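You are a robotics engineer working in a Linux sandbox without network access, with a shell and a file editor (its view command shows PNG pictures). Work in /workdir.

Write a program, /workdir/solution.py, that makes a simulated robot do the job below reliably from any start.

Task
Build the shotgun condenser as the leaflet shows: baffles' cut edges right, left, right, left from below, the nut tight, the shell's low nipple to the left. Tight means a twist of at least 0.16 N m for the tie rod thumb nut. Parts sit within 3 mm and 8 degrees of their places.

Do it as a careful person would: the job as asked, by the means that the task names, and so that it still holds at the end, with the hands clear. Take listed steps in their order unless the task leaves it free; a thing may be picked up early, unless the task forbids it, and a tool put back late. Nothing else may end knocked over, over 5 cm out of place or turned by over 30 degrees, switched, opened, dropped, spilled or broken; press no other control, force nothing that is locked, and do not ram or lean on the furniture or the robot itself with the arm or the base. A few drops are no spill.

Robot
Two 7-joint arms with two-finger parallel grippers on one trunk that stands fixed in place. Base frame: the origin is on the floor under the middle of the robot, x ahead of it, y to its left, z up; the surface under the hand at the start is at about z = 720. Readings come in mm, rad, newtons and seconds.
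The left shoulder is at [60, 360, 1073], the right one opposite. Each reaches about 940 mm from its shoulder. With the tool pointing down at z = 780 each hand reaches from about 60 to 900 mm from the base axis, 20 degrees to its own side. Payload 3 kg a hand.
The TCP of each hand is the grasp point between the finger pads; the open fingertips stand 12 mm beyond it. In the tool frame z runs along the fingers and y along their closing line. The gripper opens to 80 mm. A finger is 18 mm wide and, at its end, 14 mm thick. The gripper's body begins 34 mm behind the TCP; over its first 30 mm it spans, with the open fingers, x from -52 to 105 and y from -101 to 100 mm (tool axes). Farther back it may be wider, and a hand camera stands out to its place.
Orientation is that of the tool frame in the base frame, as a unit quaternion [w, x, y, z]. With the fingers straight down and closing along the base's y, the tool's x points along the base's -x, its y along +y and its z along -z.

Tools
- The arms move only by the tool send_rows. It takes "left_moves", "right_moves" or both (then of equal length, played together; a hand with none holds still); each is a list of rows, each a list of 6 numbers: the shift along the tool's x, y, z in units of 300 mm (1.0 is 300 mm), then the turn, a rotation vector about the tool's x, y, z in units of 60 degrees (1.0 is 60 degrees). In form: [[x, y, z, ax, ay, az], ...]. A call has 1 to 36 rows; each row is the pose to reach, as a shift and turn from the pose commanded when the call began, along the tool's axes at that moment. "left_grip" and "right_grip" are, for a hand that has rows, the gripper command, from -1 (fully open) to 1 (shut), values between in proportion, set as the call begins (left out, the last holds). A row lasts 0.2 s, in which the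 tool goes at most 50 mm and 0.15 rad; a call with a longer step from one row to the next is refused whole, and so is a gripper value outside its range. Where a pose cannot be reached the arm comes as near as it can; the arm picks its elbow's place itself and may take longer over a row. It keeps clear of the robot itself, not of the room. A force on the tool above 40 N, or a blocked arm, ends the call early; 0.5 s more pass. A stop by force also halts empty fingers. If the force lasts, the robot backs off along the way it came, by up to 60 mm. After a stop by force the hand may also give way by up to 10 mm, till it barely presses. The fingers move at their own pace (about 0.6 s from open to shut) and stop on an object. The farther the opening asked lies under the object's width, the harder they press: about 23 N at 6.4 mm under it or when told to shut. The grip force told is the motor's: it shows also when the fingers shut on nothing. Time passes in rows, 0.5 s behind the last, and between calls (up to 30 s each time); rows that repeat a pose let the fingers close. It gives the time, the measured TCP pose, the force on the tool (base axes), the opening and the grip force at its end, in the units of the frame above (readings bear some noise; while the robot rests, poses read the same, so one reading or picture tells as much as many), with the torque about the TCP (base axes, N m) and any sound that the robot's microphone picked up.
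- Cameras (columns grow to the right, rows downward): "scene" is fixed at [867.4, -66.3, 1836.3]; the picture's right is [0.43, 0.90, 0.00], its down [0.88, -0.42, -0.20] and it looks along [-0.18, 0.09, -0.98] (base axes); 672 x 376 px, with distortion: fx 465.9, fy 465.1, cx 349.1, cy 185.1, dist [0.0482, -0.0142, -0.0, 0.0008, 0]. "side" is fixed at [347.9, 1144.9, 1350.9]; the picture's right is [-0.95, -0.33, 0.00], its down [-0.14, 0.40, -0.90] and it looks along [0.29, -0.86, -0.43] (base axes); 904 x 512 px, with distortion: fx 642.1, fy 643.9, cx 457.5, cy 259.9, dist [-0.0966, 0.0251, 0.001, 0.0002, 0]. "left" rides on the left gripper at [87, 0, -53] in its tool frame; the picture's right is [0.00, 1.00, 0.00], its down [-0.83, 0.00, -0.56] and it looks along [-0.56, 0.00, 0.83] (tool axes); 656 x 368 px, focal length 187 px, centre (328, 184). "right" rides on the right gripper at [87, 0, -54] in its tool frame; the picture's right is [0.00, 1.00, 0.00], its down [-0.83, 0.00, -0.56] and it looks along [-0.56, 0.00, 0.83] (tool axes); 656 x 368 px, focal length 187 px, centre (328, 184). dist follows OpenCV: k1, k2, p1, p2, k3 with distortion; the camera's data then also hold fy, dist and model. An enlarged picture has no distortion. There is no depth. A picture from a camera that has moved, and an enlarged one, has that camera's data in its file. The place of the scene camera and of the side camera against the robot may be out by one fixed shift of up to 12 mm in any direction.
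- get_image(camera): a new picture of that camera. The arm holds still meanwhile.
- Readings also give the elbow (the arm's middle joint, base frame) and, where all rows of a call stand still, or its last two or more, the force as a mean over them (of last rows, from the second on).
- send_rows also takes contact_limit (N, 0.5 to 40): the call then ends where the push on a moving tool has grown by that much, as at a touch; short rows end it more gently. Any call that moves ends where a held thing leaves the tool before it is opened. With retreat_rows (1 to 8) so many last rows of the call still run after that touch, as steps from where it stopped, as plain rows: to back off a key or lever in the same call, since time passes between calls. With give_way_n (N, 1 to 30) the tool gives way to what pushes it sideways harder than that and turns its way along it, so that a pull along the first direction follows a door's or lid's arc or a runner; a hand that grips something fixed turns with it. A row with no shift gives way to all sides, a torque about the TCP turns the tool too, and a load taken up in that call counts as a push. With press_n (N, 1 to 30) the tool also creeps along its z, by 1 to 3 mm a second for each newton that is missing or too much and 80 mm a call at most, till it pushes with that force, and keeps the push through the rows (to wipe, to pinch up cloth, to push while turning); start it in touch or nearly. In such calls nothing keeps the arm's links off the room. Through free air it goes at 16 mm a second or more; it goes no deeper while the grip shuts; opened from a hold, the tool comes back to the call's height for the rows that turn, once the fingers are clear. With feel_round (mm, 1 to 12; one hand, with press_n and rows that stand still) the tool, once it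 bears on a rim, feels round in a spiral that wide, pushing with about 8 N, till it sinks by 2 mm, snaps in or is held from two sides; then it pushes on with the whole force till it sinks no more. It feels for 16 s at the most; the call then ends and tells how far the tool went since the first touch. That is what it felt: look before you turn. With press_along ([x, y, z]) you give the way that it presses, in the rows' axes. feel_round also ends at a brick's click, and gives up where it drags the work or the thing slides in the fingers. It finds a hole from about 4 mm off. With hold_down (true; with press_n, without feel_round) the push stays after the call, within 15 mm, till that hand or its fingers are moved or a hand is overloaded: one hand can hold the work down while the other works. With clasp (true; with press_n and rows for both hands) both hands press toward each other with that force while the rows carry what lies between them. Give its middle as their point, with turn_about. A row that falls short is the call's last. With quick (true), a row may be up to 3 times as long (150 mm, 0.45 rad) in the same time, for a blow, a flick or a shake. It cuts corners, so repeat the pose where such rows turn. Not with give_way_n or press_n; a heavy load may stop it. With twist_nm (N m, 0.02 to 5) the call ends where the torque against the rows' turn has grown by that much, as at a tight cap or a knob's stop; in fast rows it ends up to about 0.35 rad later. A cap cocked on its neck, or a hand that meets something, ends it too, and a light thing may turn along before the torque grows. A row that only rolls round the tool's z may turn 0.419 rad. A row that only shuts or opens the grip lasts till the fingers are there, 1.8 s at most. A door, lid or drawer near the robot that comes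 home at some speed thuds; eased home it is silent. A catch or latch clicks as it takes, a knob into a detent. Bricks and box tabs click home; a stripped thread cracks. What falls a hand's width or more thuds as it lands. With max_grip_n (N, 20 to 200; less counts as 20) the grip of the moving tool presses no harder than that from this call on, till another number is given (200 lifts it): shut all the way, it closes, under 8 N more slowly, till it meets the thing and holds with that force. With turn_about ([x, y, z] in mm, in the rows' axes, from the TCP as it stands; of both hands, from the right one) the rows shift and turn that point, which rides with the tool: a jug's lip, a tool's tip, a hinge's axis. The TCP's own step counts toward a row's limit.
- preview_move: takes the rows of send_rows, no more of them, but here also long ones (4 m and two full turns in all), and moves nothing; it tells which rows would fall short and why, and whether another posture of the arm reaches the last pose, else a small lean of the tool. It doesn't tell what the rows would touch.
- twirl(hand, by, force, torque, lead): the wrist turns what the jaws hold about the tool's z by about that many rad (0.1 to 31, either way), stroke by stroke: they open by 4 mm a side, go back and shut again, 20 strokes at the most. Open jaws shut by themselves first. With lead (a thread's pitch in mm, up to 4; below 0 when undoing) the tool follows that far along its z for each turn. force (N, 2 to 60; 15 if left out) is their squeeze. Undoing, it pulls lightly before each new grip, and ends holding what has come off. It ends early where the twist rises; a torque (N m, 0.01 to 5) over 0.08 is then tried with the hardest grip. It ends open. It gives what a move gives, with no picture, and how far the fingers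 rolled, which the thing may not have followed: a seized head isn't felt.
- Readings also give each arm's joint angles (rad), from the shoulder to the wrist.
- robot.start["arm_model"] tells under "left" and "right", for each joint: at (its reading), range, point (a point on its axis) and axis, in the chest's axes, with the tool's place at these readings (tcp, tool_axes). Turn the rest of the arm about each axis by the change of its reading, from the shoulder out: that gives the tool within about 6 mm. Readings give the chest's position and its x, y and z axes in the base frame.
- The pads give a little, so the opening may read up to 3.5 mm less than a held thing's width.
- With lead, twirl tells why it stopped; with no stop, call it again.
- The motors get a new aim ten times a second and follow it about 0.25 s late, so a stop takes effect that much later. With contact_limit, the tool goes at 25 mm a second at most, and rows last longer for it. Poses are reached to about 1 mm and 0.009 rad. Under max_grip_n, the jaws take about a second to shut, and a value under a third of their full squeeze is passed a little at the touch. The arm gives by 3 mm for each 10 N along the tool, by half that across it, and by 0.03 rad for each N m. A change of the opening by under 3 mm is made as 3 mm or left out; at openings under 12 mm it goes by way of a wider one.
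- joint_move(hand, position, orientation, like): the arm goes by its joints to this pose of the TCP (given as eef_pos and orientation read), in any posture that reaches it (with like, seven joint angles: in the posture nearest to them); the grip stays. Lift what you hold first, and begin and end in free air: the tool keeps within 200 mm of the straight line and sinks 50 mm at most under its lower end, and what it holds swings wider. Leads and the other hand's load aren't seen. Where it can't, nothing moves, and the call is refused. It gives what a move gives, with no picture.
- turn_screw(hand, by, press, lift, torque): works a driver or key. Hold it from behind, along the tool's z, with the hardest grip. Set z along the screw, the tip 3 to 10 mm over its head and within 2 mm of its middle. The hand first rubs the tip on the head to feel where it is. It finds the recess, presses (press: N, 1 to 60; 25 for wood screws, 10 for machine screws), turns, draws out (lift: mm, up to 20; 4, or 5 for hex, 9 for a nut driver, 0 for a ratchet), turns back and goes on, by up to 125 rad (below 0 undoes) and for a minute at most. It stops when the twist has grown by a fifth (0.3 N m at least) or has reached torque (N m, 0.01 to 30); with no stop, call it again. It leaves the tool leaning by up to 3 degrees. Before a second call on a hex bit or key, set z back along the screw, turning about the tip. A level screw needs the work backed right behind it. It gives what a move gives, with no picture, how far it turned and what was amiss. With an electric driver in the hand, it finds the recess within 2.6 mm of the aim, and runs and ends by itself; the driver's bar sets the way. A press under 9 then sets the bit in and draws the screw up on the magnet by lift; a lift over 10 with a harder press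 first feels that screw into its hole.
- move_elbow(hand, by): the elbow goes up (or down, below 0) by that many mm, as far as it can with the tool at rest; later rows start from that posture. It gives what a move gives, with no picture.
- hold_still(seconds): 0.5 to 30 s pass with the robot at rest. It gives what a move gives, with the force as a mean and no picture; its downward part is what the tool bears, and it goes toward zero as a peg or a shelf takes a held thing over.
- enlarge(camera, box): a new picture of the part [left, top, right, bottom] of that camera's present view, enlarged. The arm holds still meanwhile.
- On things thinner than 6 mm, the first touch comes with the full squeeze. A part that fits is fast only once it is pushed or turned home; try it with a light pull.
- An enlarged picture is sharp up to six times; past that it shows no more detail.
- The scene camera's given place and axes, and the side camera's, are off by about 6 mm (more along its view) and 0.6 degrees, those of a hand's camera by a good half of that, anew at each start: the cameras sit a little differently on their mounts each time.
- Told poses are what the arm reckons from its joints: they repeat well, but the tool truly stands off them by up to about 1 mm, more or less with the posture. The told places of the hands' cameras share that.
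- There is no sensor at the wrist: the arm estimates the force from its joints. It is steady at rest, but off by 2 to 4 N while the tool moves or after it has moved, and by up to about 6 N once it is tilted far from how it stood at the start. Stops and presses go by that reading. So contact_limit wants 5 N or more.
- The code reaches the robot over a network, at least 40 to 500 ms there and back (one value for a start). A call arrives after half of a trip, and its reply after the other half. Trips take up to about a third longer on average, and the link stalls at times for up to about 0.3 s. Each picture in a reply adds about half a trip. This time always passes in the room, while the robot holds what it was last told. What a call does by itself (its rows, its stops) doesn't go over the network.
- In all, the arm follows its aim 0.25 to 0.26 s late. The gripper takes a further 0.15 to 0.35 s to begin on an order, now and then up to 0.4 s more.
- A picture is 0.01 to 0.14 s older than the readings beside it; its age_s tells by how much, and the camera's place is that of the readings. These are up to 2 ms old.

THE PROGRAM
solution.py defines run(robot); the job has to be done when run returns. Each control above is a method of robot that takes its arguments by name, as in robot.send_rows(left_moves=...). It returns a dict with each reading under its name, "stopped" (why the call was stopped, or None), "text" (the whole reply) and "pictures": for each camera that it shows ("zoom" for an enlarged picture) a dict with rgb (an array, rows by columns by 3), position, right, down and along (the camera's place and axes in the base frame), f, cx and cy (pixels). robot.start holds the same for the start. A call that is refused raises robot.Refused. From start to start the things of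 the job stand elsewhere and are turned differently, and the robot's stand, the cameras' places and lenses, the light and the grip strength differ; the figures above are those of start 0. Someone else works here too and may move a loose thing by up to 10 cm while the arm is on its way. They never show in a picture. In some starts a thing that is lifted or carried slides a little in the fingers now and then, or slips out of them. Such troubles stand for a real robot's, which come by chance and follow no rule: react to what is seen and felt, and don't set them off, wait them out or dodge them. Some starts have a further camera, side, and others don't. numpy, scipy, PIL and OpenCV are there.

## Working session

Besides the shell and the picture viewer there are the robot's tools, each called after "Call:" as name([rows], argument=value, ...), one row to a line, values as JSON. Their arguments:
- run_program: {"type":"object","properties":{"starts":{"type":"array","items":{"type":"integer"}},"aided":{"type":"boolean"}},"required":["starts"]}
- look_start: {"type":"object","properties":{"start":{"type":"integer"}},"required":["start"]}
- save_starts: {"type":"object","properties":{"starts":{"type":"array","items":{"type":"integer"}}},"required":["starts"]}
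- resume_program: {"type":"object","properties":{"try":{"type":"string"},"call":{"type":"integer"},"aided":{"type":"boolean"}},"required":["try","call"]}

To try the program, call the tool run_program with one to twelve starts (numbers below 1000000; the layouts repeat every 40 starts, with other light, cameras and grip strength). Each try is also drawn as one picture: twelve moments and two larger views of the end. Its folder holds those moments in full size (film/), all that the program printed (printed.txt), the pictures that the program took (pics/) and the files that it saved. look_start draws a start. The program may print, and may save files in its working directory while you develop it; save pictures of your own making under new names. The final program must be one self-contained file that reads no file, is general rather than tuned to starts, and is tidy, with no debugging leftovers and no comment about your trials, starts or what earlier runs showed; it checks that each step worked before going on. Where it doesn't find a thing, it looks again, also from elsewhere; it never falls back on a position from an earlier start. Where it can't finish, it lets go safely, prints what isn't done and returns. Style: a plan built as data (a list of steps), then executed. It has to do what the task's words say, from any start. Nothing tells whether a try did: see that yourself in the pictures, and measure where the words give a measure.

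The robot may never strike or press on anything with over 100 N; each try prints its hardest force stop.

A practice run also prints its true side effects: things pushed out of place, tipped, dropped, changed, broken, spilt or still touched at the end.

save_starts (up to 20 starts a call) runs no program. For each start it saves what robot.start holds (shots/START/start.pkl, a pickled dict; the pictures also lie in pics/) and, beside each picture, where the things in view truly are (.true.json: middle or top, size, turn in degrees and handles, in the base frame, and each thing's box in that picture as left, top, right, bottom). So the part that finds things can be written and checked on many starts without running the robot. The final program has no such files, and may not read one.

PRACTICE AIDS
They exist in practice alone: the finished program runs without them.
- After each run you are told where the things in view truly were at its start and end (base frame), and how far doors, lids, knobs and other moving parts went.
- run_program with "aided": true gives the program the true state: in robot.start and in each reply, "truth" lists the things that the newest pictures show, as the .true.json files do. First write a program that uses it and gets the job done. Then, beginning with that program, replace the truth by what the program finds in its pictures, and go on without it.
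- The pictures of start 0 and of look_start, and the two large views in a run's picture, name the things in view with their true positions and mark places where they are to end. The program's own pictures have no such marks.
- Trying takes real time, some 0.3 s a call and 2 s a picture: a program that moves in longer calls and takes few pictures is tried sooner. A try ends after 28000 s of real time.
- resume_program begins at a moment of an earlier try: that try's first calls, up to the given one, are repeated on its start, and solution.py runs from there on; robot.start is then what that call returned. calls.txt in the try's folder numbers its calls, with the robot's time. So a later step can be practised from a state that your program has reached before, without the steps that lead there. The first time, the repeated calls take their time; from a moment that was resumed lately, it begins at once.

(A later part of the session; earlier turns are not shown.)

```bash
cd /workdir && cat src/10_geometry.py src/20_kit.py
```

```text
"""Builds the shotgun condenser.

The hand cameras are calibrated on the condenser's base. Every part is then found by matching
its edges, taken, measured in the fingers against the base, put on and checked in a picture.
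Lengths are in mm, angles in degrees unless a name says otherwise, poses are 4 x 4 matrices.
"""
import functools
import itertools
from dataclasses import dataclass, replace

import cv2
import numpy as np
from scipy.ndimage import maximum_filter1d
from scipy.spatial.transform import Rotation

# ---------------------------------------------------------------- poses

X, Y, Z = np.eye(3)
DOWN = np.diag([-1.0, 1.0, -1.0, 1.0])


def shift(x=0.0, y=0.0, z=0.0):
    pose = np.eye(4)
    pose[:3, 3] = x, y, z
    return pose


def turn(axis, degrees):
    pose = np.eye(4)
    pose[:3, :3] = Rotation.from_rotvec(np.multiply(axis, degrees), degrees=True).as_matrix()
    return pose


def inverse(pose):
    return np.linalg.inv(pose)


def apply(pose, points):
    return np.asarray(points, float) @ pose[:3, :3].T + pose[:3, 3]


def unit(vectors):
    return vectors / (np.linalg.norm(vectors, axis=-1, keepdims=True) + 1e-12)


def rotation_of(pose):
    """The pose's turn as a rotation vector."""
    return Rotation.from_matrix(pose[:3, :3]).as_rotvec(degrees=True)


def twist(vector):
    """The pose of a shift and a rotation vector."""
    return shift(*vector[:3]) @ turn(vector[3:], 1.0)


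def about(point, motion):
    """The motion, carried out about a point."""
    return shift(*point) @ motion @ shift(*-np.asarray(point))


def raised(pose, height):
    return shift(z=height) @ pose


def apart(a, b):
    """The distance and the angle between two poses."""
    change = inverse(a) @ b
    return np.linalg.norm(change[:3, 3]), np.degrees(np.arccos(np.clip((change[:3, :3].trace() - 1) / 2, -1, 1)))


def angle_between(a, b):
    return np.degrees(np.arccos(np.clip(unit(a) @ unit(b), -1, 1)))


def bearing(vector):
    return np.degrees(np.arctan2(vector[1], vector[0]))


def wrap(degrees, middle=0.0, period=360.0):
    return (degrees - middle + period / 2) % period - period / 2 + middle


def tool_turn(yaw, pitch=0.0, roll=0.0):
    """Fingers down; a positive pitch points them away from the hand's camera."""
    return turn(Z, yaw) @ turn(X, roll) @ turn(Y, -pitch) @ DOWN


def tool_angles(pose):
    """The yaw, pitch and roll of tool_turn."""
    return np.degrees([np.arctan2(-pose[0, 1], pose[1, 1]), np.arctan2(-pose[2, 0], -pose[2, 2]),
                       np.arcsin(np.clip(pose[2, 1], -1, 1))])


# ---------------------------------------------------------------- shapes

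class Solids:
    """Boxes and cylinders, each given as (pose of its middle, half sizes, is round)."""

    def __init__(self, members):
        self.members = list(members)
        self.poses = np.array([m[0] for m in self.members]).reshape(-1, 4, 4)
        self.halves = np.array([m[1] for m in self.members], float).reshape(-1, 1, 3)
        self.round = np.array([m[2] for m in self.members], bool).reshape(-1, 1)

    def __add__(self, other):
        return Solids(self.members + other.members)

    def at(self, pose):
        return Solids((pose @ p, half, is_round) for p, half, is_round in self.members)

    def near(self, point, distance):
        return Solids(itertools.compress(self.members, self.distances(np.array([point]))[:, 0] < distance))

    def local(self, points):
        return (points[None] - self.poses[:, None, :3, 3]) @ self.poses[:, :3, :3]

    def distances(self, points):
        local = self.local(points)
        over = np.abs(local) - self.halves
        radial = np.hypot(local[..., 0], local[..., 1]) - self.halves[..., 0]
        over[..., 0] = np.where(self.round, radial, over[..., 0])
        over[..., 1] = np.where(self.round, -1e3, over[..., 1])
        outside = np.linalg.norm(np.maximum(over, 0), axis=-1)
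        return outside + np.minimum(over.max(-1), 0)

    def distance(self, points):
        """The least distance of the points from the solids, below zero inside one."""
        return self.distances(points).min(initial=1e3)

    def hide(self, points, eye):
        """Which of the points a solid hides from the eye."""
        start = self.local(points)
        way = self.local(eye[None]) - start + 1e-9
        half = self.halves - 0.25
        ends = np.stack([(-half - start) / way, (half - start) / way])
        enter, leave = ends.min(0).max(-1), ends.max(0).min(-1)
        a = (way[..., :2] ** 2).sum(-1)
        b = (way[..., :2] * start[..., :2]).sum(-1)
        root = np.sqrt(np.maximum(b * b - a * ((start[..., :2] ** 2).sum(-1) - half[..., 0] ** 2), 0))
        enter = np.where(self.round, np.maximum(enter, (-b - root) / a), enter)
        leave = np.where(self.round, np.minimum(leave, (-b + root) / a), leave)
        return (np.maximum(enter, 0) < np.minimum(leave, 1)).any(0)


class Shape:
    """A rigid thing: its sharp edges, its round walls, its solids and points on its surface."""

    def __init__(self):
        self.edges = np.zeros((0, 2, 3))
        self.walls = []
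        self.solids = Solids([])
        self.cloud = np.zeros((0, 3))

    def joined(self, other, pose=np.eye(4)):
        both = Shape()
        both.edges = self.edges
        both.add_edge(apply(pose, other.edges[:, 0]), other.edges[:, 1] @ pose[:3, :3].T)
        both.walls = self.walls + [(apply(pose, a), apply(pose, b), ra, rb) for a, b, ra, rb in other.walls]
        both.solids = self.solids + other.solids.at(pose)
        both.cloud = np.concatenate([self.cloud, apply(pose, other.cloud)])
        return both

    def near(self, point, distance):
        """The solids and surface points about a place."""
        piece = Shape()
        piece.solids = self.solids.near(point, distance)
        piece.cloud = self.cloud[np.linalg.norm(self.cloud - point, axis=1) < distance]
        return piece

    def clearance(self, other, pose):
        """The gap to another shape that stands at the pose."""
        return min(self.solids.distance(apply(pose, other.cloud)),
                   other.solids.distance(apply(inverse(pose), self.cloud)))

    @staticmethod
    def circle(radius, z, count):
        angles = (np.arange(count) + 0.5) * 2 * np.pi / count
        out = np.stack([np.cos(angles), np.sin(angles), np.zeros(count)], 1)
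        return radius * out + z * Z, np.cross(Z, out)

    def add_edge(self, points, tangents):
        self.edges = np.concatenate([self.edges, np.stack([points, tangents], 1)])
        return self

    def ring(self, radius, z, on=np.eye(4)):
        points, tangents = self.circle(radius, z, int(20 + 2 * radius))
        return self.add_edge(apply(on, points), tangents @ on[:3, :3].T)

    def line(self, a, b):
        way = np.subtract(b, a, dtype=float)
        count = int(4 + np.linalg.norm(way) / 6)
        points = np.add(a, np.linspace(0.1, 0.9, count)[:, None] * way)
        return self.add_edge(points, np.tile(unit(way), (count, 1)))

    def keep_edges(self, test):
        self.edges = self.edges[test(self.edges[:, 0])]
        return self

    def barrel(self, z0, z1, r0, r1=None, on=np.eye(4), outlined=True, bevel=0.0):
        """A cylinder, or a cone's frustum, along z; bevelled ends hide nothing."""
        r1 = r0 if r1 is None else r1
        if outlined:
            self.walls.append((apply(on, z0 * Z), apply(on, z1 * Z), r0, r1))
        count = 1 if r0 == r1 else 5
        heights, radii = np.linspace(z0 + bevel, z1 - bevel, count + 1), np.linspace(r0, r1, count + 1)
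        for k in range(count):
            radius, half = radii[k:k + 2].min(), (heights[k + 1] - heights[k]) / 2
            self.solids += Solids([(on @ shift(z=heights[k] + half), (radius, radius, half), True)])
        for t in np.linspace(0, 1, int(2 + (z1 - z0) / 12)):
            radius = r0 + t * (r1 - r0)
            points = self.circle(radius, z0 + t * (z1 - z0), int(6 + 1.2 * radius))[0]
            self.cloud = np.concatenate([self.cloud, apply(on, points)])
        return self

    def box(self, xs, ys, zs, on=np.eye(4), spacing=20.0):
        low, high = np.sort([xs, ys, zs], axis=1).T.astype(float)
        self.solids += Solids([(on @ shift(*(low + high) / 2), (high - low) / 2, False)])
        if spacing:
            steps = [np.linspace(a, b, int(2 + (b - a) / spacing)) for a, b in zip(low, high)]
            grid = np.stack(np.meshgrid(*steps), -1).reshape(-1, 3)
            on_edge = ((grid == low) | (grid == high)).sum(1) >= 2
            self.cloud = np.concatenate([self.cloud, apply(on, grid[on_edge])])
        return self

    def outline(self, pose, eye, blockers=None):
        """Points and tangents of the edges that show from the eye, well clear of the blockers' own."""
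        eye_local = apply(inverse(pose), eye)
        pieces = [self.edges]
        for a, b, ra, rb in self.walls:
            length = np.linalg.norm(b - a)
            axis = (b - a) / length
            height = (eye_local - a) @ axis
            out = eye_local - a - height * axis
            cosine = (ra + (rb - ra) * height / length) / (np.linalg.norm(out) + 1e-9)
            if abs(cosine) > 0.9:
                continue
            t = np.linspace(0.08, 0.92, int(5 + length / 4))[:, None]
            for side in (-1, 1):
                rim = cosine * unit(out) + side * np.sqrt(1 - cosine ** 2) * np.cross(axis, unit(out))
                way = b + rb * rim - a - ra * rim
                pieces.append(np.stack([a + ra * rim + t * way, np.tile(unit(way), (len(t), 1))], 1))
        edges = np.concatenate(pieces)
        edges = edges[~self.solids.hide(edges[:, 0], eye_local)]
        points, tangents = apply(pose, edges[:, 0]), edges[:, 1] @ pose[:3, :3].T
        if blockers is not None:
            aside = 0.8 * unit(np.cross(Z, eye - points))
            shown = ~(blockers.hide(points + aside, eye) | blockers.hide(points - aside, eye))
            points, tangents = points[shown], tangents[shown]
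        return points, tangents


# ---------------------------------------------------------------- the kit
# A part's origin is the middle of its underside as built. The station's origin is where the
# tie rod's axis meets the mat's top.

HOLES = [(11, 11), (11, -11), (-11, -11), (-11, 11)]
TABLE_Z, PLATE_Z, SEAT_Z, PLUG_Z, ROD_TIP_Z = -12.0, 16.0, 36.0, 48.0, 151.5
TUBE_LENGTH, SHELL_LENGTH, SPACER_HEIGHT, BAFFLE_THICKNESS, SHEET_THICKNESS = 103.0, 103.1, 15.0, 2.5, 6.0
TUBE_TOP_Z, CUT_Y = SEAT_Z + TUBE_LENGTH, 13.5
MAT_X, MAT_Y = (-171, 131), (-422, 422)
TUBE_PEGS = [(80, y) for y in (180, 240, 300, 360)]
BAFFLE_PINS = [(0, y) for y in (135, 215, 295, 375)]
SPACER_PEGS = [(-80, y) for y in (165, 215, 265, 315, 365)]
SHEET_PIN, NUT_PEG, SHELL_DISC = (-60, -190), (-60, -290), (65, -220)
PIN_SEAT_Z = 12.0
EASEL_FOOT_X, EASEL_Y, EASEL_LEAN = (165, 280), (70, 700), 30.0


def base_shape():
    shape = Shape().box((-60, 60), (-90, 90), (0, PLATE_Z))
    corners = [(-59.3, -89.3), (59.3, -89.3), (59.3, 89.3), (-59.3, 89.3)]
    for a, b in zip(corners, corners[1:] + corners[:1]):
        shape.line((*a, PLATE_Z), (*b, PLATE_Z))
    for z0, z1, radius in ((PLATE_Z, 22, 42), (22, SEAT_Z, 28.5), (SEAT_Z, PLUG_Z, 25)):
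        shape.barrel(z0, z1, radius).ring(radius, z0).ring(radius, z1)
    for hole in HOLES:
        shape.ring(7.45, PLUG_Z, shift(*hole))
    return shape.barrel(PLUG_Z, ROD_TIP_Z, 2.42)


def tube_shape():
    shape = Shape().barrel(0, TUBE_LENGTH, 6.35, bevel=1.5)
    return shape.ring(5.85, 0).ring(5.85, TUBE_LENGTH).ring(5.35, TUBE_LENGTH)


def tube_tops_shape():
    shape = Shape()
    for hole in HOLES:
        shape.ring(5.85, 0, shift(*hole)).ring(5.35, 0, shift(*hole))
    return shape


def spacer_shape():
    shape = Shape().barrel(0, SPACER_HEIGHT, 7.2)
    for z in (0, SPACER_HEIGHT):
        shape.ring(7.2, z).ring(3.85, z)
    return shape


def baffle_shape():
    top = BAFFLE_THICKNESS
    shape = Shape().barrel(0, top, 24.85, outlined=False).ring(24.85, 0).ring(24.85, top).ring(3.55, top)
    for hole in HOLES:
        shape.ring(7.27, top, shift(*hole))
    shape.keep_edges(lambda points: points[:, 1] < CUT_Y - 0.5)
    shape.cloud = shape.cloud[shape.cloud[:, 1] < CUT_Y]
    return shape.line((-4.2, CUT_Y, top), (4.2, CUT_Y, top))


def sheet_shape():
    top = SHEET_THICKNESS
    shape = Shape().barrel(0, top, 24.85, outlined=False).ring(24.85, 0).ring(24.85, top).ring(3.9, top)
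    for hole in HOLES:
        shape.ring(7.65, top, shift(*hole))
    return shape


def nut_shape():
    shape = Shape().barrel(0, 5, 7.5, outlined=False).barrel(5, 14.2, 11.7).barrel(13, 15, 10.7, outlined=False)
    for radius, z in ((2.9, 0), (3.7, 0), (7.5, 0), (7.5, 5), (11.7, 5.1), (10.72, 15), (2.9, 15)):
        shape.ring(radius, z)
    return shape


def shell_shape(nipples=True):
    """The low nipple points along +y."""
    shape = Shape().barrel(0, SHELL_LENGTH, 27, bevel=0.3).ring(26.85, 0).ring(26.85, SHELL_LENGTH)
    for z, side in ((29.8, 1), (SHELL_LENGTH - 29.8, -1)) if nipples else ():
        on = shift(z=z) @ turn(X, -90 * side)
        shape.barrel(28, 45.3, 6.35, on=on).barrel(45.3, 52.3, 7.25, 5.65, on=on)
        shape.ring(7.25, 45.3, on).ring(5.65, 52.3, on)
    return shape


def cone_shape():
    shape = Shape().barrel(0, 17.9, 28.5).barrel(17.9, 48, 25.8, 11.3).barrel(48, 68.1, 11.3)
    return shape.ring(28.5, 0).ring(28.5, 17.9).ring(11.3, 48).ring(11.3, 68.1).ring(10.07, 68.1)


def fixtures_shape():
    """The table and its neighbour, and the mat with its pegs."""
    shape = Shape().box((-800, 800), (-1200, 1200), (TABLE_Z - 60, TABLE_Z), spacing=None)
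    shape.box((-800, 800), (590, 1200), (TABLE_Z - 60, 15), spacing=None)
    shape.box(MAT_X, MAT_Y, (TABLE_Z - 60, 0), spacing=None)
    posts = ([(p, 5.2, 25) for p in TUBE_PEGS] + [(p, 2.6, 8) for p in SPACER_PEGS]
             + [(p, 9, PIN_SEAT_Z) for p in BAFFLE_PINS + [SHEET_PIN]]
             + [(p, 2.6, 19) for p in BAFFLE_PINS + [SHEET_PIN]] + [(NUT_PEG, 2.2, 5), (SHELL_DISC, 23, 6)])
    for place, radius, height in posts:
        shape.barrel(0, height, radius, on=shift(*place))
    return shape


def easel_shape(parts):
    """The room that the leaflet's easel may take, as near as the parts in front of it allow."""
    points = np.concatenate([part.cloud for part in parts] + [np.zeros((0, 3))])
    x, _, z = points[points[:, 1] > EASEL_Y[0]].T
    foot = np.clip((x - (z - TABLE_Z) * np.tan(np.radians(EASEL_LEAN))).max(initial=0), *EASEL_FOOT_X)
    return Shape().box((0, 30), EASEL_Y, (0, 300), on=shift(foot, 0, TABLE_Z) @ turn(Y, EASEL_LEAN), spacing=None)


@functools.lru_cache(maxsize=None)
def finger_shape(opening):
    """The fingers in the tool's frame."""
    shape = Shape()
    for side in (-1, 1):
        inner = side * opening / 2
        shape.box((-9, 9), (inner, inner + side * 14), (-7, 12), spacing=6)
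        shape.box((-10, 10), (inner + side * 6, inner + side * 21), (-16, -7), spacing=10)
        shape.box((-11, 11), (inner + side * 3, inner + side * 27), (-34, -16), spacing=10)
    return shape


def palm_shape():
    """The gripper's body, its camera and the wrist in the tool's frame, with some room to spare."""
    return (Shape().box((-25, 25), (-105, 105), (-105, -31)).box((-59, 35), (-27, 27), (-105, -48))
            .box((22, 117), (-23, 23), (-120, -52)).box((-65, 65), (-65, 65), (-270, -105), spacing=60))


def snag_shape(opening):
    """Where something must be that has stopped the fingertips."""
    shape = Shape()
    for side in (-1, 1):
        shape.box((-9, 9), (side * opening / 2, side * (opening / 2 + 14)), (12, 16))
    return shape


BASE, TUBE_TOPS, PALM = base_shape(), tube_tops_shape(), palm_shape()
GROUND = BASE.joined(fixtures_shape())


def resting(shape, pose):
    """The pose, raised or lowered till the shape's lowest point is on the mat's level."""
    return raised(pose, -apply(pose, shape.cloud)[:, 2].min())


@dataclass(eq=False)
class Kind:
    """A kind of part: how it looks, how it can lie and how it can be held."""
    name: str
    shape: Shape
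    height: float
    width: float                    # between the fingers
    grips: tuple                    # where on its axis the pads can take it; the first is for building it in
    attitudes: dict                 # for each tilt in which it can rest, the yaws that look different
    tolerance: float                # the step in which it is searched for
    sure: float = 0.62              # the evidence that shows it to be there
    lean: float = 18.0              # how far from level it may be let go, and still settle
    homes: tuple = ()               # its poses on the kit's pegs
    period: int = 0                 # the turn about its axis that leaves it the same; 0 for any
    flip: np.ndarray = None         # the axis of a half turn with which it may as well be built in
    spins: tuple = tuple(range(0, 360, 15))     # the tool's yaws at which it can be held
    plain: Shape = None             # its shape without the features on its side

    @property
    def middle(self):
        return self.height / 2 * Z

    def rests(self, tilts):
        """Its poses on the mat's level, with its middle over the origin."""
        return [resting(self.shape, turn(Z, yaw) @ turn(Y, tilt) @ shift(*-self.middle))
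                for tilt in tilts for yaw in self.attitudes[tilt]]


TUBE = Kind("tube", tube_shape(), TUBE_LENGTH, 12.7, (97, 70, 51.5), {0: [0], 90: range(0, 180, 6)}, 2.0, lean=0,
            flip=X, homes=tuple(shift(*peg) for peg in TUBE_PEGS))
SPACER = Kind("spacer", spacer_shape(), SPACER_HEIGHT, 14.4, (10,), {0: [0], 90: range(0, 180, 15)}, 1.2, flip=X)
BAFFLE = Kind("baffle", baffle_shape(), BAFFLE_THICKNESS, 49.7, (1,), {0: range(0, 360, 15)}, 1.5, period=360, flip=Y,
              homes=tuple(shift(*pin, PIN_SEAT_Z) @ turn(Z, 180 * k) for k, pin in enumerate(BAFFLE_PINS)),
              spins=(75, 90, 105, 255, 270, 285))
SHEET = Kind("tube sheet", sheet_shape(), SHEET_THICKNESS, 49.7, (4,), {0: range(0, 90, 15)}, 1.5, period=90, flip=X,
             homes=(shift(*SHEET_PIN, PIN_SEAT_Z),))
NUT = Kind("thumb nut", nut_shape(), 15.0, 23.0, (10,), {0: [0], 180: [0], 90: range(0, 360, 20)}, 1.2)
SHELL = Kind("shell", shell_shape(), SHELL_LENGTH, 54.4, (95, 51.5, 9), {0: [0], 90: range(-90, 90, 6)}, 2.0,
             sure=0.5, lean=9, period=360, plain=shell_shape(nipples=False))
CONE = Kind("cone", cone_shape(), 68.0, 22.6, (60,), {0: [0], 16: range(0, 360, 45), 109: range(0, 360, 15)}, 2.0)


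@dataclass(eq=False)
class Part:
    kind: Kind
    pose: np.ndarray

    @property
    def middle(self):
        return apply(self.pose, self.kind.middle)

    @property
    def cloud(self):
        return apply(self.pose, self.kind.shape.cloud)

    @property
    def tilt(self):
        return angle_between(self.pose[:3, 2], Z)

    @property
    def lies(self):
        return 45 < self.tilt < 135

    def poses(self):
        """Its pose, and the same turned over where that makes no difference."""
        if self.kind.flip is None:
            return [self.pose]
        return [self.pose, self.pose @ about(self.kind.middle, turn(self.kind.flip, 180))]


def with_parts(shape, parts):
    return functools.reduce(lambda whole, part: whole.joined(part.kind.shape, part.pose), parts, shape)
```

```bash
cd /workdir && cat src/30_vision.py src/35_finding.py
```

```text
# ---------------------------------------------------------------- matching shapes to pictures

def told_pose(picture):
    """The camera's pose as the picture gives it."""
    u, _, vt = np.linalg.svd(np.array([picture["right"], picture["down"], picture["along"]], float).T)
    pose = shift(*picture["position"])
    pose[:3, :3] = u @ vt
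    return pose


def pieced(tiles):
    """One picture of tiles that lie one above the other, their exposures evened out."""
    even = [tiles[0].astype(np.float32)]
    for tile in tiles[1:]:
        even.append(tile * np.median((even[-1][-2:].mean(0) + 1) / (tile[:2].mean(0) + 1), axis=0))
    whole = np.concatenate(even)
    return whole * np.mean(tiles) / whole.mean()


class View:
    """A picture and its camera in the station's frame; mount corrects the camera's told pose."""

    def __init__(self, picture, station, mount, blockers=None):
        self.told = inverse(station) @ told_pose(picture)
        self.camera = self.told @ mount
        self.focal = picture["f"]
        self.centre = np.array([picture["cx"], picture["cy"]], float)
        self.image = cv2.GaussianBlur(picture["rgb"].astype(np.float32), (0, 0), 0.8)
        self.size = np.array(self.image.shape[1::-1])
        self.blockers = blockers
        self.fields = {}

    @property
    def eye(self):
        return self.camera[:3, 3]

    def local(self, points):
        return (np.asarray(points, float) - self.eye) @ self.camera[:3, :3]

    def project(self, points):
        local = self.local(points)
        return self.centre + self.focal * local[..., :2] / np.maximum(local[..., 2:], 1.0)

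    def pixels_per_mm(self, point):
        return self.focal / max(self.local(point)[2], 20.0)

    def shows(self, pixels, margin=2):
        return ((pixels > margin) & (pixels < self.size - 1 - margin)).all(-1)

    def outline(self, shape, pose, blocked=True):
        """The shape's unhidden edge points, their pixels, and the edge's normals there."""
        points, tangents = shape.outline(pose, self.eye, self.blockers if blocked else None)
        pixels = self.project(points)
        along = unit(self.project(points + 0.1 * tangents) - pixels)
        return points, pixels, along[:, ::-1] * (1, -1)

    def edge_field(self, scale):
        """Edge strength (0 to 1) and doubled edge angle as a complex picture, shrunk by scale."""
        if scale not in self.fields:
            image = cv2.resize(self.image, None, fx=1 / scale, fy=1 / scale, interpolation=cv2.INTER_AREA)
            if scale > 1:
                image = cv2.GaussianBlur(image, (0, 0), 0.6)
            slope = (cv2.Sobel(image, -1, 1, 0) + 1j * cv2.Sobel(image, -1, 0, 1)) / 8
            doubled = (slope * slope).sum(-1) / ((np.abs(slope) ** 2).sum(-1) + 16.0)
            self.fields[scale] = np.pad(doubled, 1).astype(np.complex64)
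        return self.fields[scale]

    def agreement(self, shape, pose, offsets, tolerance, most_points):
        """How well the picture's edges follow the outline, for each offset of the pose."""
        points, _, normals = self.outline(shape, pose, blocked=np.ptp(offsets) < 40)
        if len(points) < 8:
            return np.zeros(len(offsets))
        chosen = np.linspace(0, len(points) - 1, min(len(points), most_points)).astype(int)
        scale = int(np.clip(round(tolerance * self.pixels_per_mm(points.mean(0))), 1, 16))
        edge_field = self.edge_field(scale)
        local = (self.local(points[chosen])[None] + (offsets @ self.camera[:3, :3])[:, None]).astype(np.float32)
        zoom = np.float32(self.focal / scale) / np.maximum(local[..., 2], 1)
        origin = ((self.centre + 0.5) / scale + 1).astype(np.float32)
        columns = np.clip(local[..., 0] * zoom + origin[0], 0, edge_field.shape[1] - 1).astype(np.int32)
        rows = np.clip(local[..., 1] * zoom + origin[1], 0, edge_field.shape[0] - 1).astype(np.int32)
        expected = (normals[chosen, 0] - 1j * normals[chosen, 1]) ** 2
        return (edge_field[rows, columns] * expected.astype(np.complex64)).real.mean(1)

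    def nearest_edges(self, pixels, normals, reach):
        """The signed distance along each normal to the likeliest edge, and a weight for it."""
        steps = np.arange(-reach - 1, reach + 1.01, 0.5)
        line = pixels[:, None] + normals[:, None] * steps[:, None]
        along = (normals[:, ::-1] * (1, -1))[:, None]
        colours = sum(cv2.remap(self.image, (line + k * along).astype(np.float32), None, cv2.INTER_LINEAR,
                                borderMode=cv2.BORDER_REPLICATE) for k in (-1, 0, 1)) / 3
        slope = np.linalg.norm(colours[:, 2:] - colours[:, :-2], axis=2)
        before, here, after, steps = slope[:, :-2], slope[:, 1:-1], slope[:, 2:], steps[2:-2]
        merit = ((here >= after) & (here > before)) * np.minimum(here, 15) * np.exp(-(steps / reach) ** 2)
        best = np.arange(len(pixels)), merit.argmax(1)
        bend = np.minimum(before[best] - 2 * here[best] + after[best], -1e-6)
        distance = steps[best[1]] + np.clip(0.25 * (before[best] - after[best]) / bend, -0.5, 0.5)
        return distance, np.clip((here[best] - 1.5) / 5, 0, 1) * (merit[best] > 0)

    def constraints(self, shape, pose, reach_mm):
        """Edge points, how their pixels move across the edge per mm, their misses and weights."""
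        points, pixels, normals = self.outline(shape, pose)
        shown = self.shows(pixels)
        if not shown.any():
            return np.zeros((0, 3)), np.zeros((0, 3)), np.zeros(0), np.zeros(0), np.zeros(0)
        points, pixels, normals = points[shown], pixels[shown], normals[shown]
        reach = float(np.clip(round(reach_mm * self.pixels_per_mm(points.mean(0))), 2, 24))
        misses, weights = self.nearest_edges(pixels, normals, reach)
        depthwise = -((pixels - self.centre) * normals).sum(1, keepdims=True)
        slopes = np.hstack([self.focal * normals, depthwise]) / self.local(points)[:, 2:]
        return points, slopes @ self.camera[:3, :3].T, misses, weights, np.full(len(points), reach)


def motion_rows(points, slopes, pose):
    """How the edge pixels move with a twist in the pose's own axes."""
    axes = pose[:3, :3]
    return np.hstack([slopes @ axes, np.radians(np.cross(points - pose[:3, 3], slopes) @ axes)])


def robust_step(rows, misses, weights, reaches, spread, so_far):
    """The change that best explains the misses, held back by the prior's spread."""
    prior = 1 / np.maximum(spread, 1e-4) ** 2
    step = np.zeros(len(prior))
    for _ in range(6):
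        trust = weights / (1 + (3 * (misses - rows @ step) / reaches) ** 2) ** 2
        step = np.linalg.solve((rows.T * trust) @ rows + np.diag(prior), (rows.T * trust) @ misses - prior * so_far)
    return step


def quality(views, shape, pose):
    """The share of the outline that the pictures bear out, from about 0 to 1."""
    return float(np.mean([v.agreement(shape, pose, np.zeros((1, 3)), 0.25, 999)[0] for v in views]))


def refine(views, shape, pose, spread, pivot=None, reach=2.0):
    """Fits the pose to the edges; spread is its doubt as a twist about the pivot's axes."""
    pivot = pose if pivot is None else pivot
    relative, total = inverse(pivot) @ pose, np.zeros(6)
    for reach_mm in np.geomspace(reach, 0.35, 7):
        found = [v.constraints(shape, pivot @ relative, reach_mm) for v in views]
        points, slopes, *rest = map(np.concatenate, zip(*found))
        step = robust_step(motion_rows(points, slopes, pivot), *rest, np.array(spread, float), total)
        pivot, total = pivot @ twist(step), total + step
    return pivot @ relative


def search(views, shape, poses, offsets, tolerance, count=1, most_points=70):
    """The best matches among the poses, each tried at all offsets, as (score, pose)."""
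    matches = []
    for pose in poses:
        scores = sum(v.agreement(shape, pose, offsets, tolerance, most_points) for v in views) / len(views)
        for _ in range(count):
            best = scores.argmax()
            matches.append((float(scores[best]), shift(*offsets[best]) @ pose))
            scores[np.linalg.norm(offsets - offsets[best], axis=1) < 5 * tolerance] = -1
    return sorted(matches, key=lambda match: -match[0])


def grid(step, x=0.0, y=0.0, z=0.0):
    """Offsets within the given distances from zero."""
    axes = [step * np.arange(-int(size / step), int(size / step) + 1) for size in (x, y, z)]
    return np.stack(np.meshgrid(*axes), -1).reshape(-1, 3)


def calibrate(views, pose):
    """The base's pose and the camera's mount that together fit views from several sides."""
    spread = np.array([20, 20, 20, 0.1, 0.1, 5, 4, 4, 4, 0.5, 0.5, 0.5])
    mount, total = np.eye(4), np.zeros(12)
    seen = [search([v], BASE, [pose], grid(1.0, 14, 14), 1.0, most_points=200)[0][1] for v in views]
    for stage, reach_mm in enumerate((0, 0, 2.5, 2.0, 1.5, 1.0, 0.7, 0.5, 0.4, 0.4)):
        blocks = []
        for view, rough in zip(views, seen):
            points, slopes, misses, weights, reaches = view.constraints(BASE, pose, reach_mm)
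            if stage < 2:
                view_shift = view.told @ inverse(view.camera) @ (pose[:3, 3].tolist() + [1])
                misses = slopes @ (view.camera[:3, :3] @ view.told[:3, :3].T @ (rough[:3, 3] - view_shift[:3]))
                weights, reaches = np.full(len(points), 0.005), np.full(len(points), 60.0)
            rows = np.hstack([motion_rows(points, slopes, pose), -motion_rows(points, slopes, view.camera)])
            blocks.append((rows, misses, weights, reaches))
        step = robust_step(*map(np.concatenate, zip(*blocks)), spread, total)
        pose, mount, total = pose @ twist(step[:6]), mount @ twist(step[6:]), total + step
        for view in views:
            view.camera = view.told @ mount
    return pose, mount


# ---------------------------------------------------------------- finding parts

LEVELS = (TABLE_Z, 0.0, 6.0, PIN_SEAT_Z, PLATE_Z)
FIRM_HOLD, LOOSE_HOLD = (0.5, 0.5, 0.5, 0.4, 0.4, 1.5), (4, 1, 4, 0.7, 8, 4)


def shown_share(view, part, shape):
    """The share of the part's outline, by its length in the picture, that nothing hides."""
    cell = 2 * view.pixels_per_mm(part.middle)
    shown, whole = (len(np.unique(view.outline(shape, part.pose, blocked)[1] // cell, axis=0))
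                    for blocked in (True, False))
    return shown / whole


def warm_share(view, part):
    """The share of the part's picture that has the colour or the glare of brass and copper."""
    pixels = view.project(0.2 * part.middle + 0.8 * part.cloud)
    columns, rows = pixels[view.shows(pixels)].astype(int).T
    red, _, blue = view.image[rows, columns].T
    return ((red > 1.3 * blue) | (red > 248)).sum() / len(pixels)


def credit(view, part, shape):
    """A weight for a match, small where much of it is hidden or where a lying part has the wrong colour."""
    colour = min(1.0, 3 * warm_share(view, part)) if part.lies else 1.0
    return colour * min(1.0, 2 * shown_share(view, part, shape))


def evidence(view, part, shape):
    return quality([view], shape, part.pose) * credit(view, part, shape)


def best_of(view, parts, shape):
    return max(((evidence(view, part, shape), part) for part in parts), key=lambda match: match[0])


def borne(view, part):
    """The part, slid along the line of sight onto each top that can bear it."""
    sight = part.middle - view.eye
    for level in LEVELS:
        moved = Part(part.kind, shift(*sight * (level - part.cloud[:, 2].min()) / sight[2]) @ part.pose)
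        gap = GROUND.solids.distance(moved.cloud)
        if gap > -4 and min(gap, GROUND.solids.distance(moved.pose[None, :3, 3])) < 1.5:
            yield moved


def spun(view, part, span=180):
    """The part, turned about its axis if its side features then match better."""
    shape = part.kind.shape
    if part.kind.plain is None:
        return part
    spins = [part.pose @ turn(Z, angle) for angle in range(-span, span + 1, 2)]
    rough = sorted(spins, key=lambda pose: -view.agreement(shape, pose, np.zeros((1, 3)), 0.8, 999)[0])
    fits = [refine([view], shape, pose, (0, 0, 0, 0, 0, 5), reach=1.5) for pose in (part.pose, *rough[:4])]
    return Part(part.kind, max(fits, key=lambda pose: quality([view], shape, pose)))


def settled(view, rough):
    """The best fit near a rough pose, as (evidence, part): on a level top or else in any attitude."""
    kind, shape = rough.kind, rough.kind.plain or rough.kind.shape

    def fit(part, spread):
        return Part(kind, refine([view], shape, part.pose, spread, shift(*part.middle), 1.5 * kind.tolerance))

    def centred(part):
        offsets = grid(kind.tolerance / 2, 3 * kind.tolerance, 3 * kind.tolerance)
        return Part(kind, search([view], shape, [part.pose], offsets, kind.tolerance / 2)[0][1])

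    starts = list(borne(view, centred(rough))) or [rough]
    score, level = best_of(view, [fit(part, (3, 3, 0.3, 0, 0, 8)) for part in starts], shape)
    free = fit(fit(level, (3, 3, 3, 8, 8, 8)), (3, 3, 3, 8, 8, 8))
    free_score = evidence(view, free, shape)
    leaning = free_score > score + 0.15 and abs(GROUND.solids.distance(free.cloud)) < 2.5
    return (free_score, free) if leaning else (score, level)


def ground_level(places):
    """The height of the mat, or beside it of the table."""
    low, high = np.transpose([MAT_X, MAT_Y])
    return np.where(((places > low) & (places < high)).all(1), 0.0, TABLE_Z)


def pieces(middle, half, largest):
    """The middles of equal pieces of an area, and their half size."""
    counts = np.ceil(np.divide(half, largest)).astype(int)
    size = np.divide(half, counts)
    return [middle + (2 * np.array(k) + 1) * size - half for k in np.ndindex(*counts)], size


def leads(view, kind, middle, half, tilts, level=None):
    """Matches of a kind of part in an area, as (evidence, part)."""
    shape = kind.plain or kind.shape
    places, size = pieces(middle, half, 50)
    matches = []
    for place in places:
        offsets = grid(kind.tolerance, *size + kind.tolerance)
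        offsets[:, 2] = ground_level(offsets[:, :2] + place) if level is None else level
        poses = [shift(*place) @ rest for rest in kind.rests(tilts)]
        matches += search([view], shape, poses, offsets, kind.tolerance, count=4)
    distinct = []
    for part in [Part(kind, pose) for score, pose in sorted(matches, key=lambda m: -m[0])[:200] if score > 0.2]:
        if len(distinct) < 8 and all(np.linalg.norm(part.middle - other.middle) > 6 for other in distinct):
            distinct += [part] if credit(view, part, shape) > 0.75 else []
    return [settled(view, part) for part in distinct]


def identified(view, part):
    """The best fit where a part is thought to be, as (evidence, part); if that is poor, in each attitude."""
    kind = part.kind
    score, seen = settled(view, part)
    for tilt in kind.attitudes if score < 0.75 else ():
        for other in leads(view, kind, part.middle[:2], (10, 10), [tilt], part.cloud[:, 2].min()):
            if other[0] > score + 0.05:
                score, seen = other
    return score, spun(view, seen)


def in_fingers(view, part, tool):
    """The best fit of a held part, as (quality, part); it may have slid or tipped between the pads."""
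    kind, shape = part.kind, part.kind.plain or part.kind.shape

    def weight(pose):
        """Small for a flat part seen edge on, which fits any straight line."""
        facing = abs(unit(view.eye - pose[:3, 3]) @ pose[:3, 2])
        return np.sqrt(min(1.0, facing / 0.3)) if kind.height < kind.width / 4 else 1.0

    pivot = tool @ shift(z=4)
    tips = np.arange(-60, 60.1, np.clip(150 / kind.height, 1.5, 3))
    poses = [pivot @ turn(Y, tip) @ inverse(pivot) @ part.pose for tip in tips]
    matches = search([view], shape, poses, grid(1.0, 10, 0, 14) @ tool[:3, :3].T, 1.0, most_points=120)
    slid = sorted(matches, key=lambda match: -match[0] * weight(match[1]))[:3]
    trials = [(1.0, part.pose, FIRM_HOLD), (0.96, part.pose, LOOSE_HOLD)]
    trials += [(0.87, pose, LOOSE_HOLD) for _, pose in slid]
    fits = [(odds, refine([view], shape, pose, spread, pivot)) for odds, pose, spread in trials]
    note("fits", *[f"{quality([view], shape, f):.2f}{show(inverse(pivot) @ f @ inverse(part.pose) @ pivot)}" for _, f in fits[:3]])  #dev
    best = max(fits, key=lambda fit: fit[0] * quality([view], shape, fit[1]) * weight(fit[1]))[1]
    return quality([view], shape, best), spun(view, Part(kind, best), 16)


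def bundle_twist(view, base):
    """How far the tubes' tops are turned about the rod, as (quality, angle)."""
    poses = [base @ shift(z=TUBE_TOP_Z) @ turn(Z, angle) for angle in np.arange(-18, 18.1, 1.5)]
    rough = search([view], TUBE_TOPS, poses, grid(0.5, 2.5, 2.5), 0.5, most_points=999)[0][1]
    pose = refine([view], TUBE_TOPS, rough, (1, 1, 0.05, 0, 0, 2), reach=0.8)
    return quality([view], TUBE_TOPS, pose), rotation_of(inverse(base) @ pose)[2]
```

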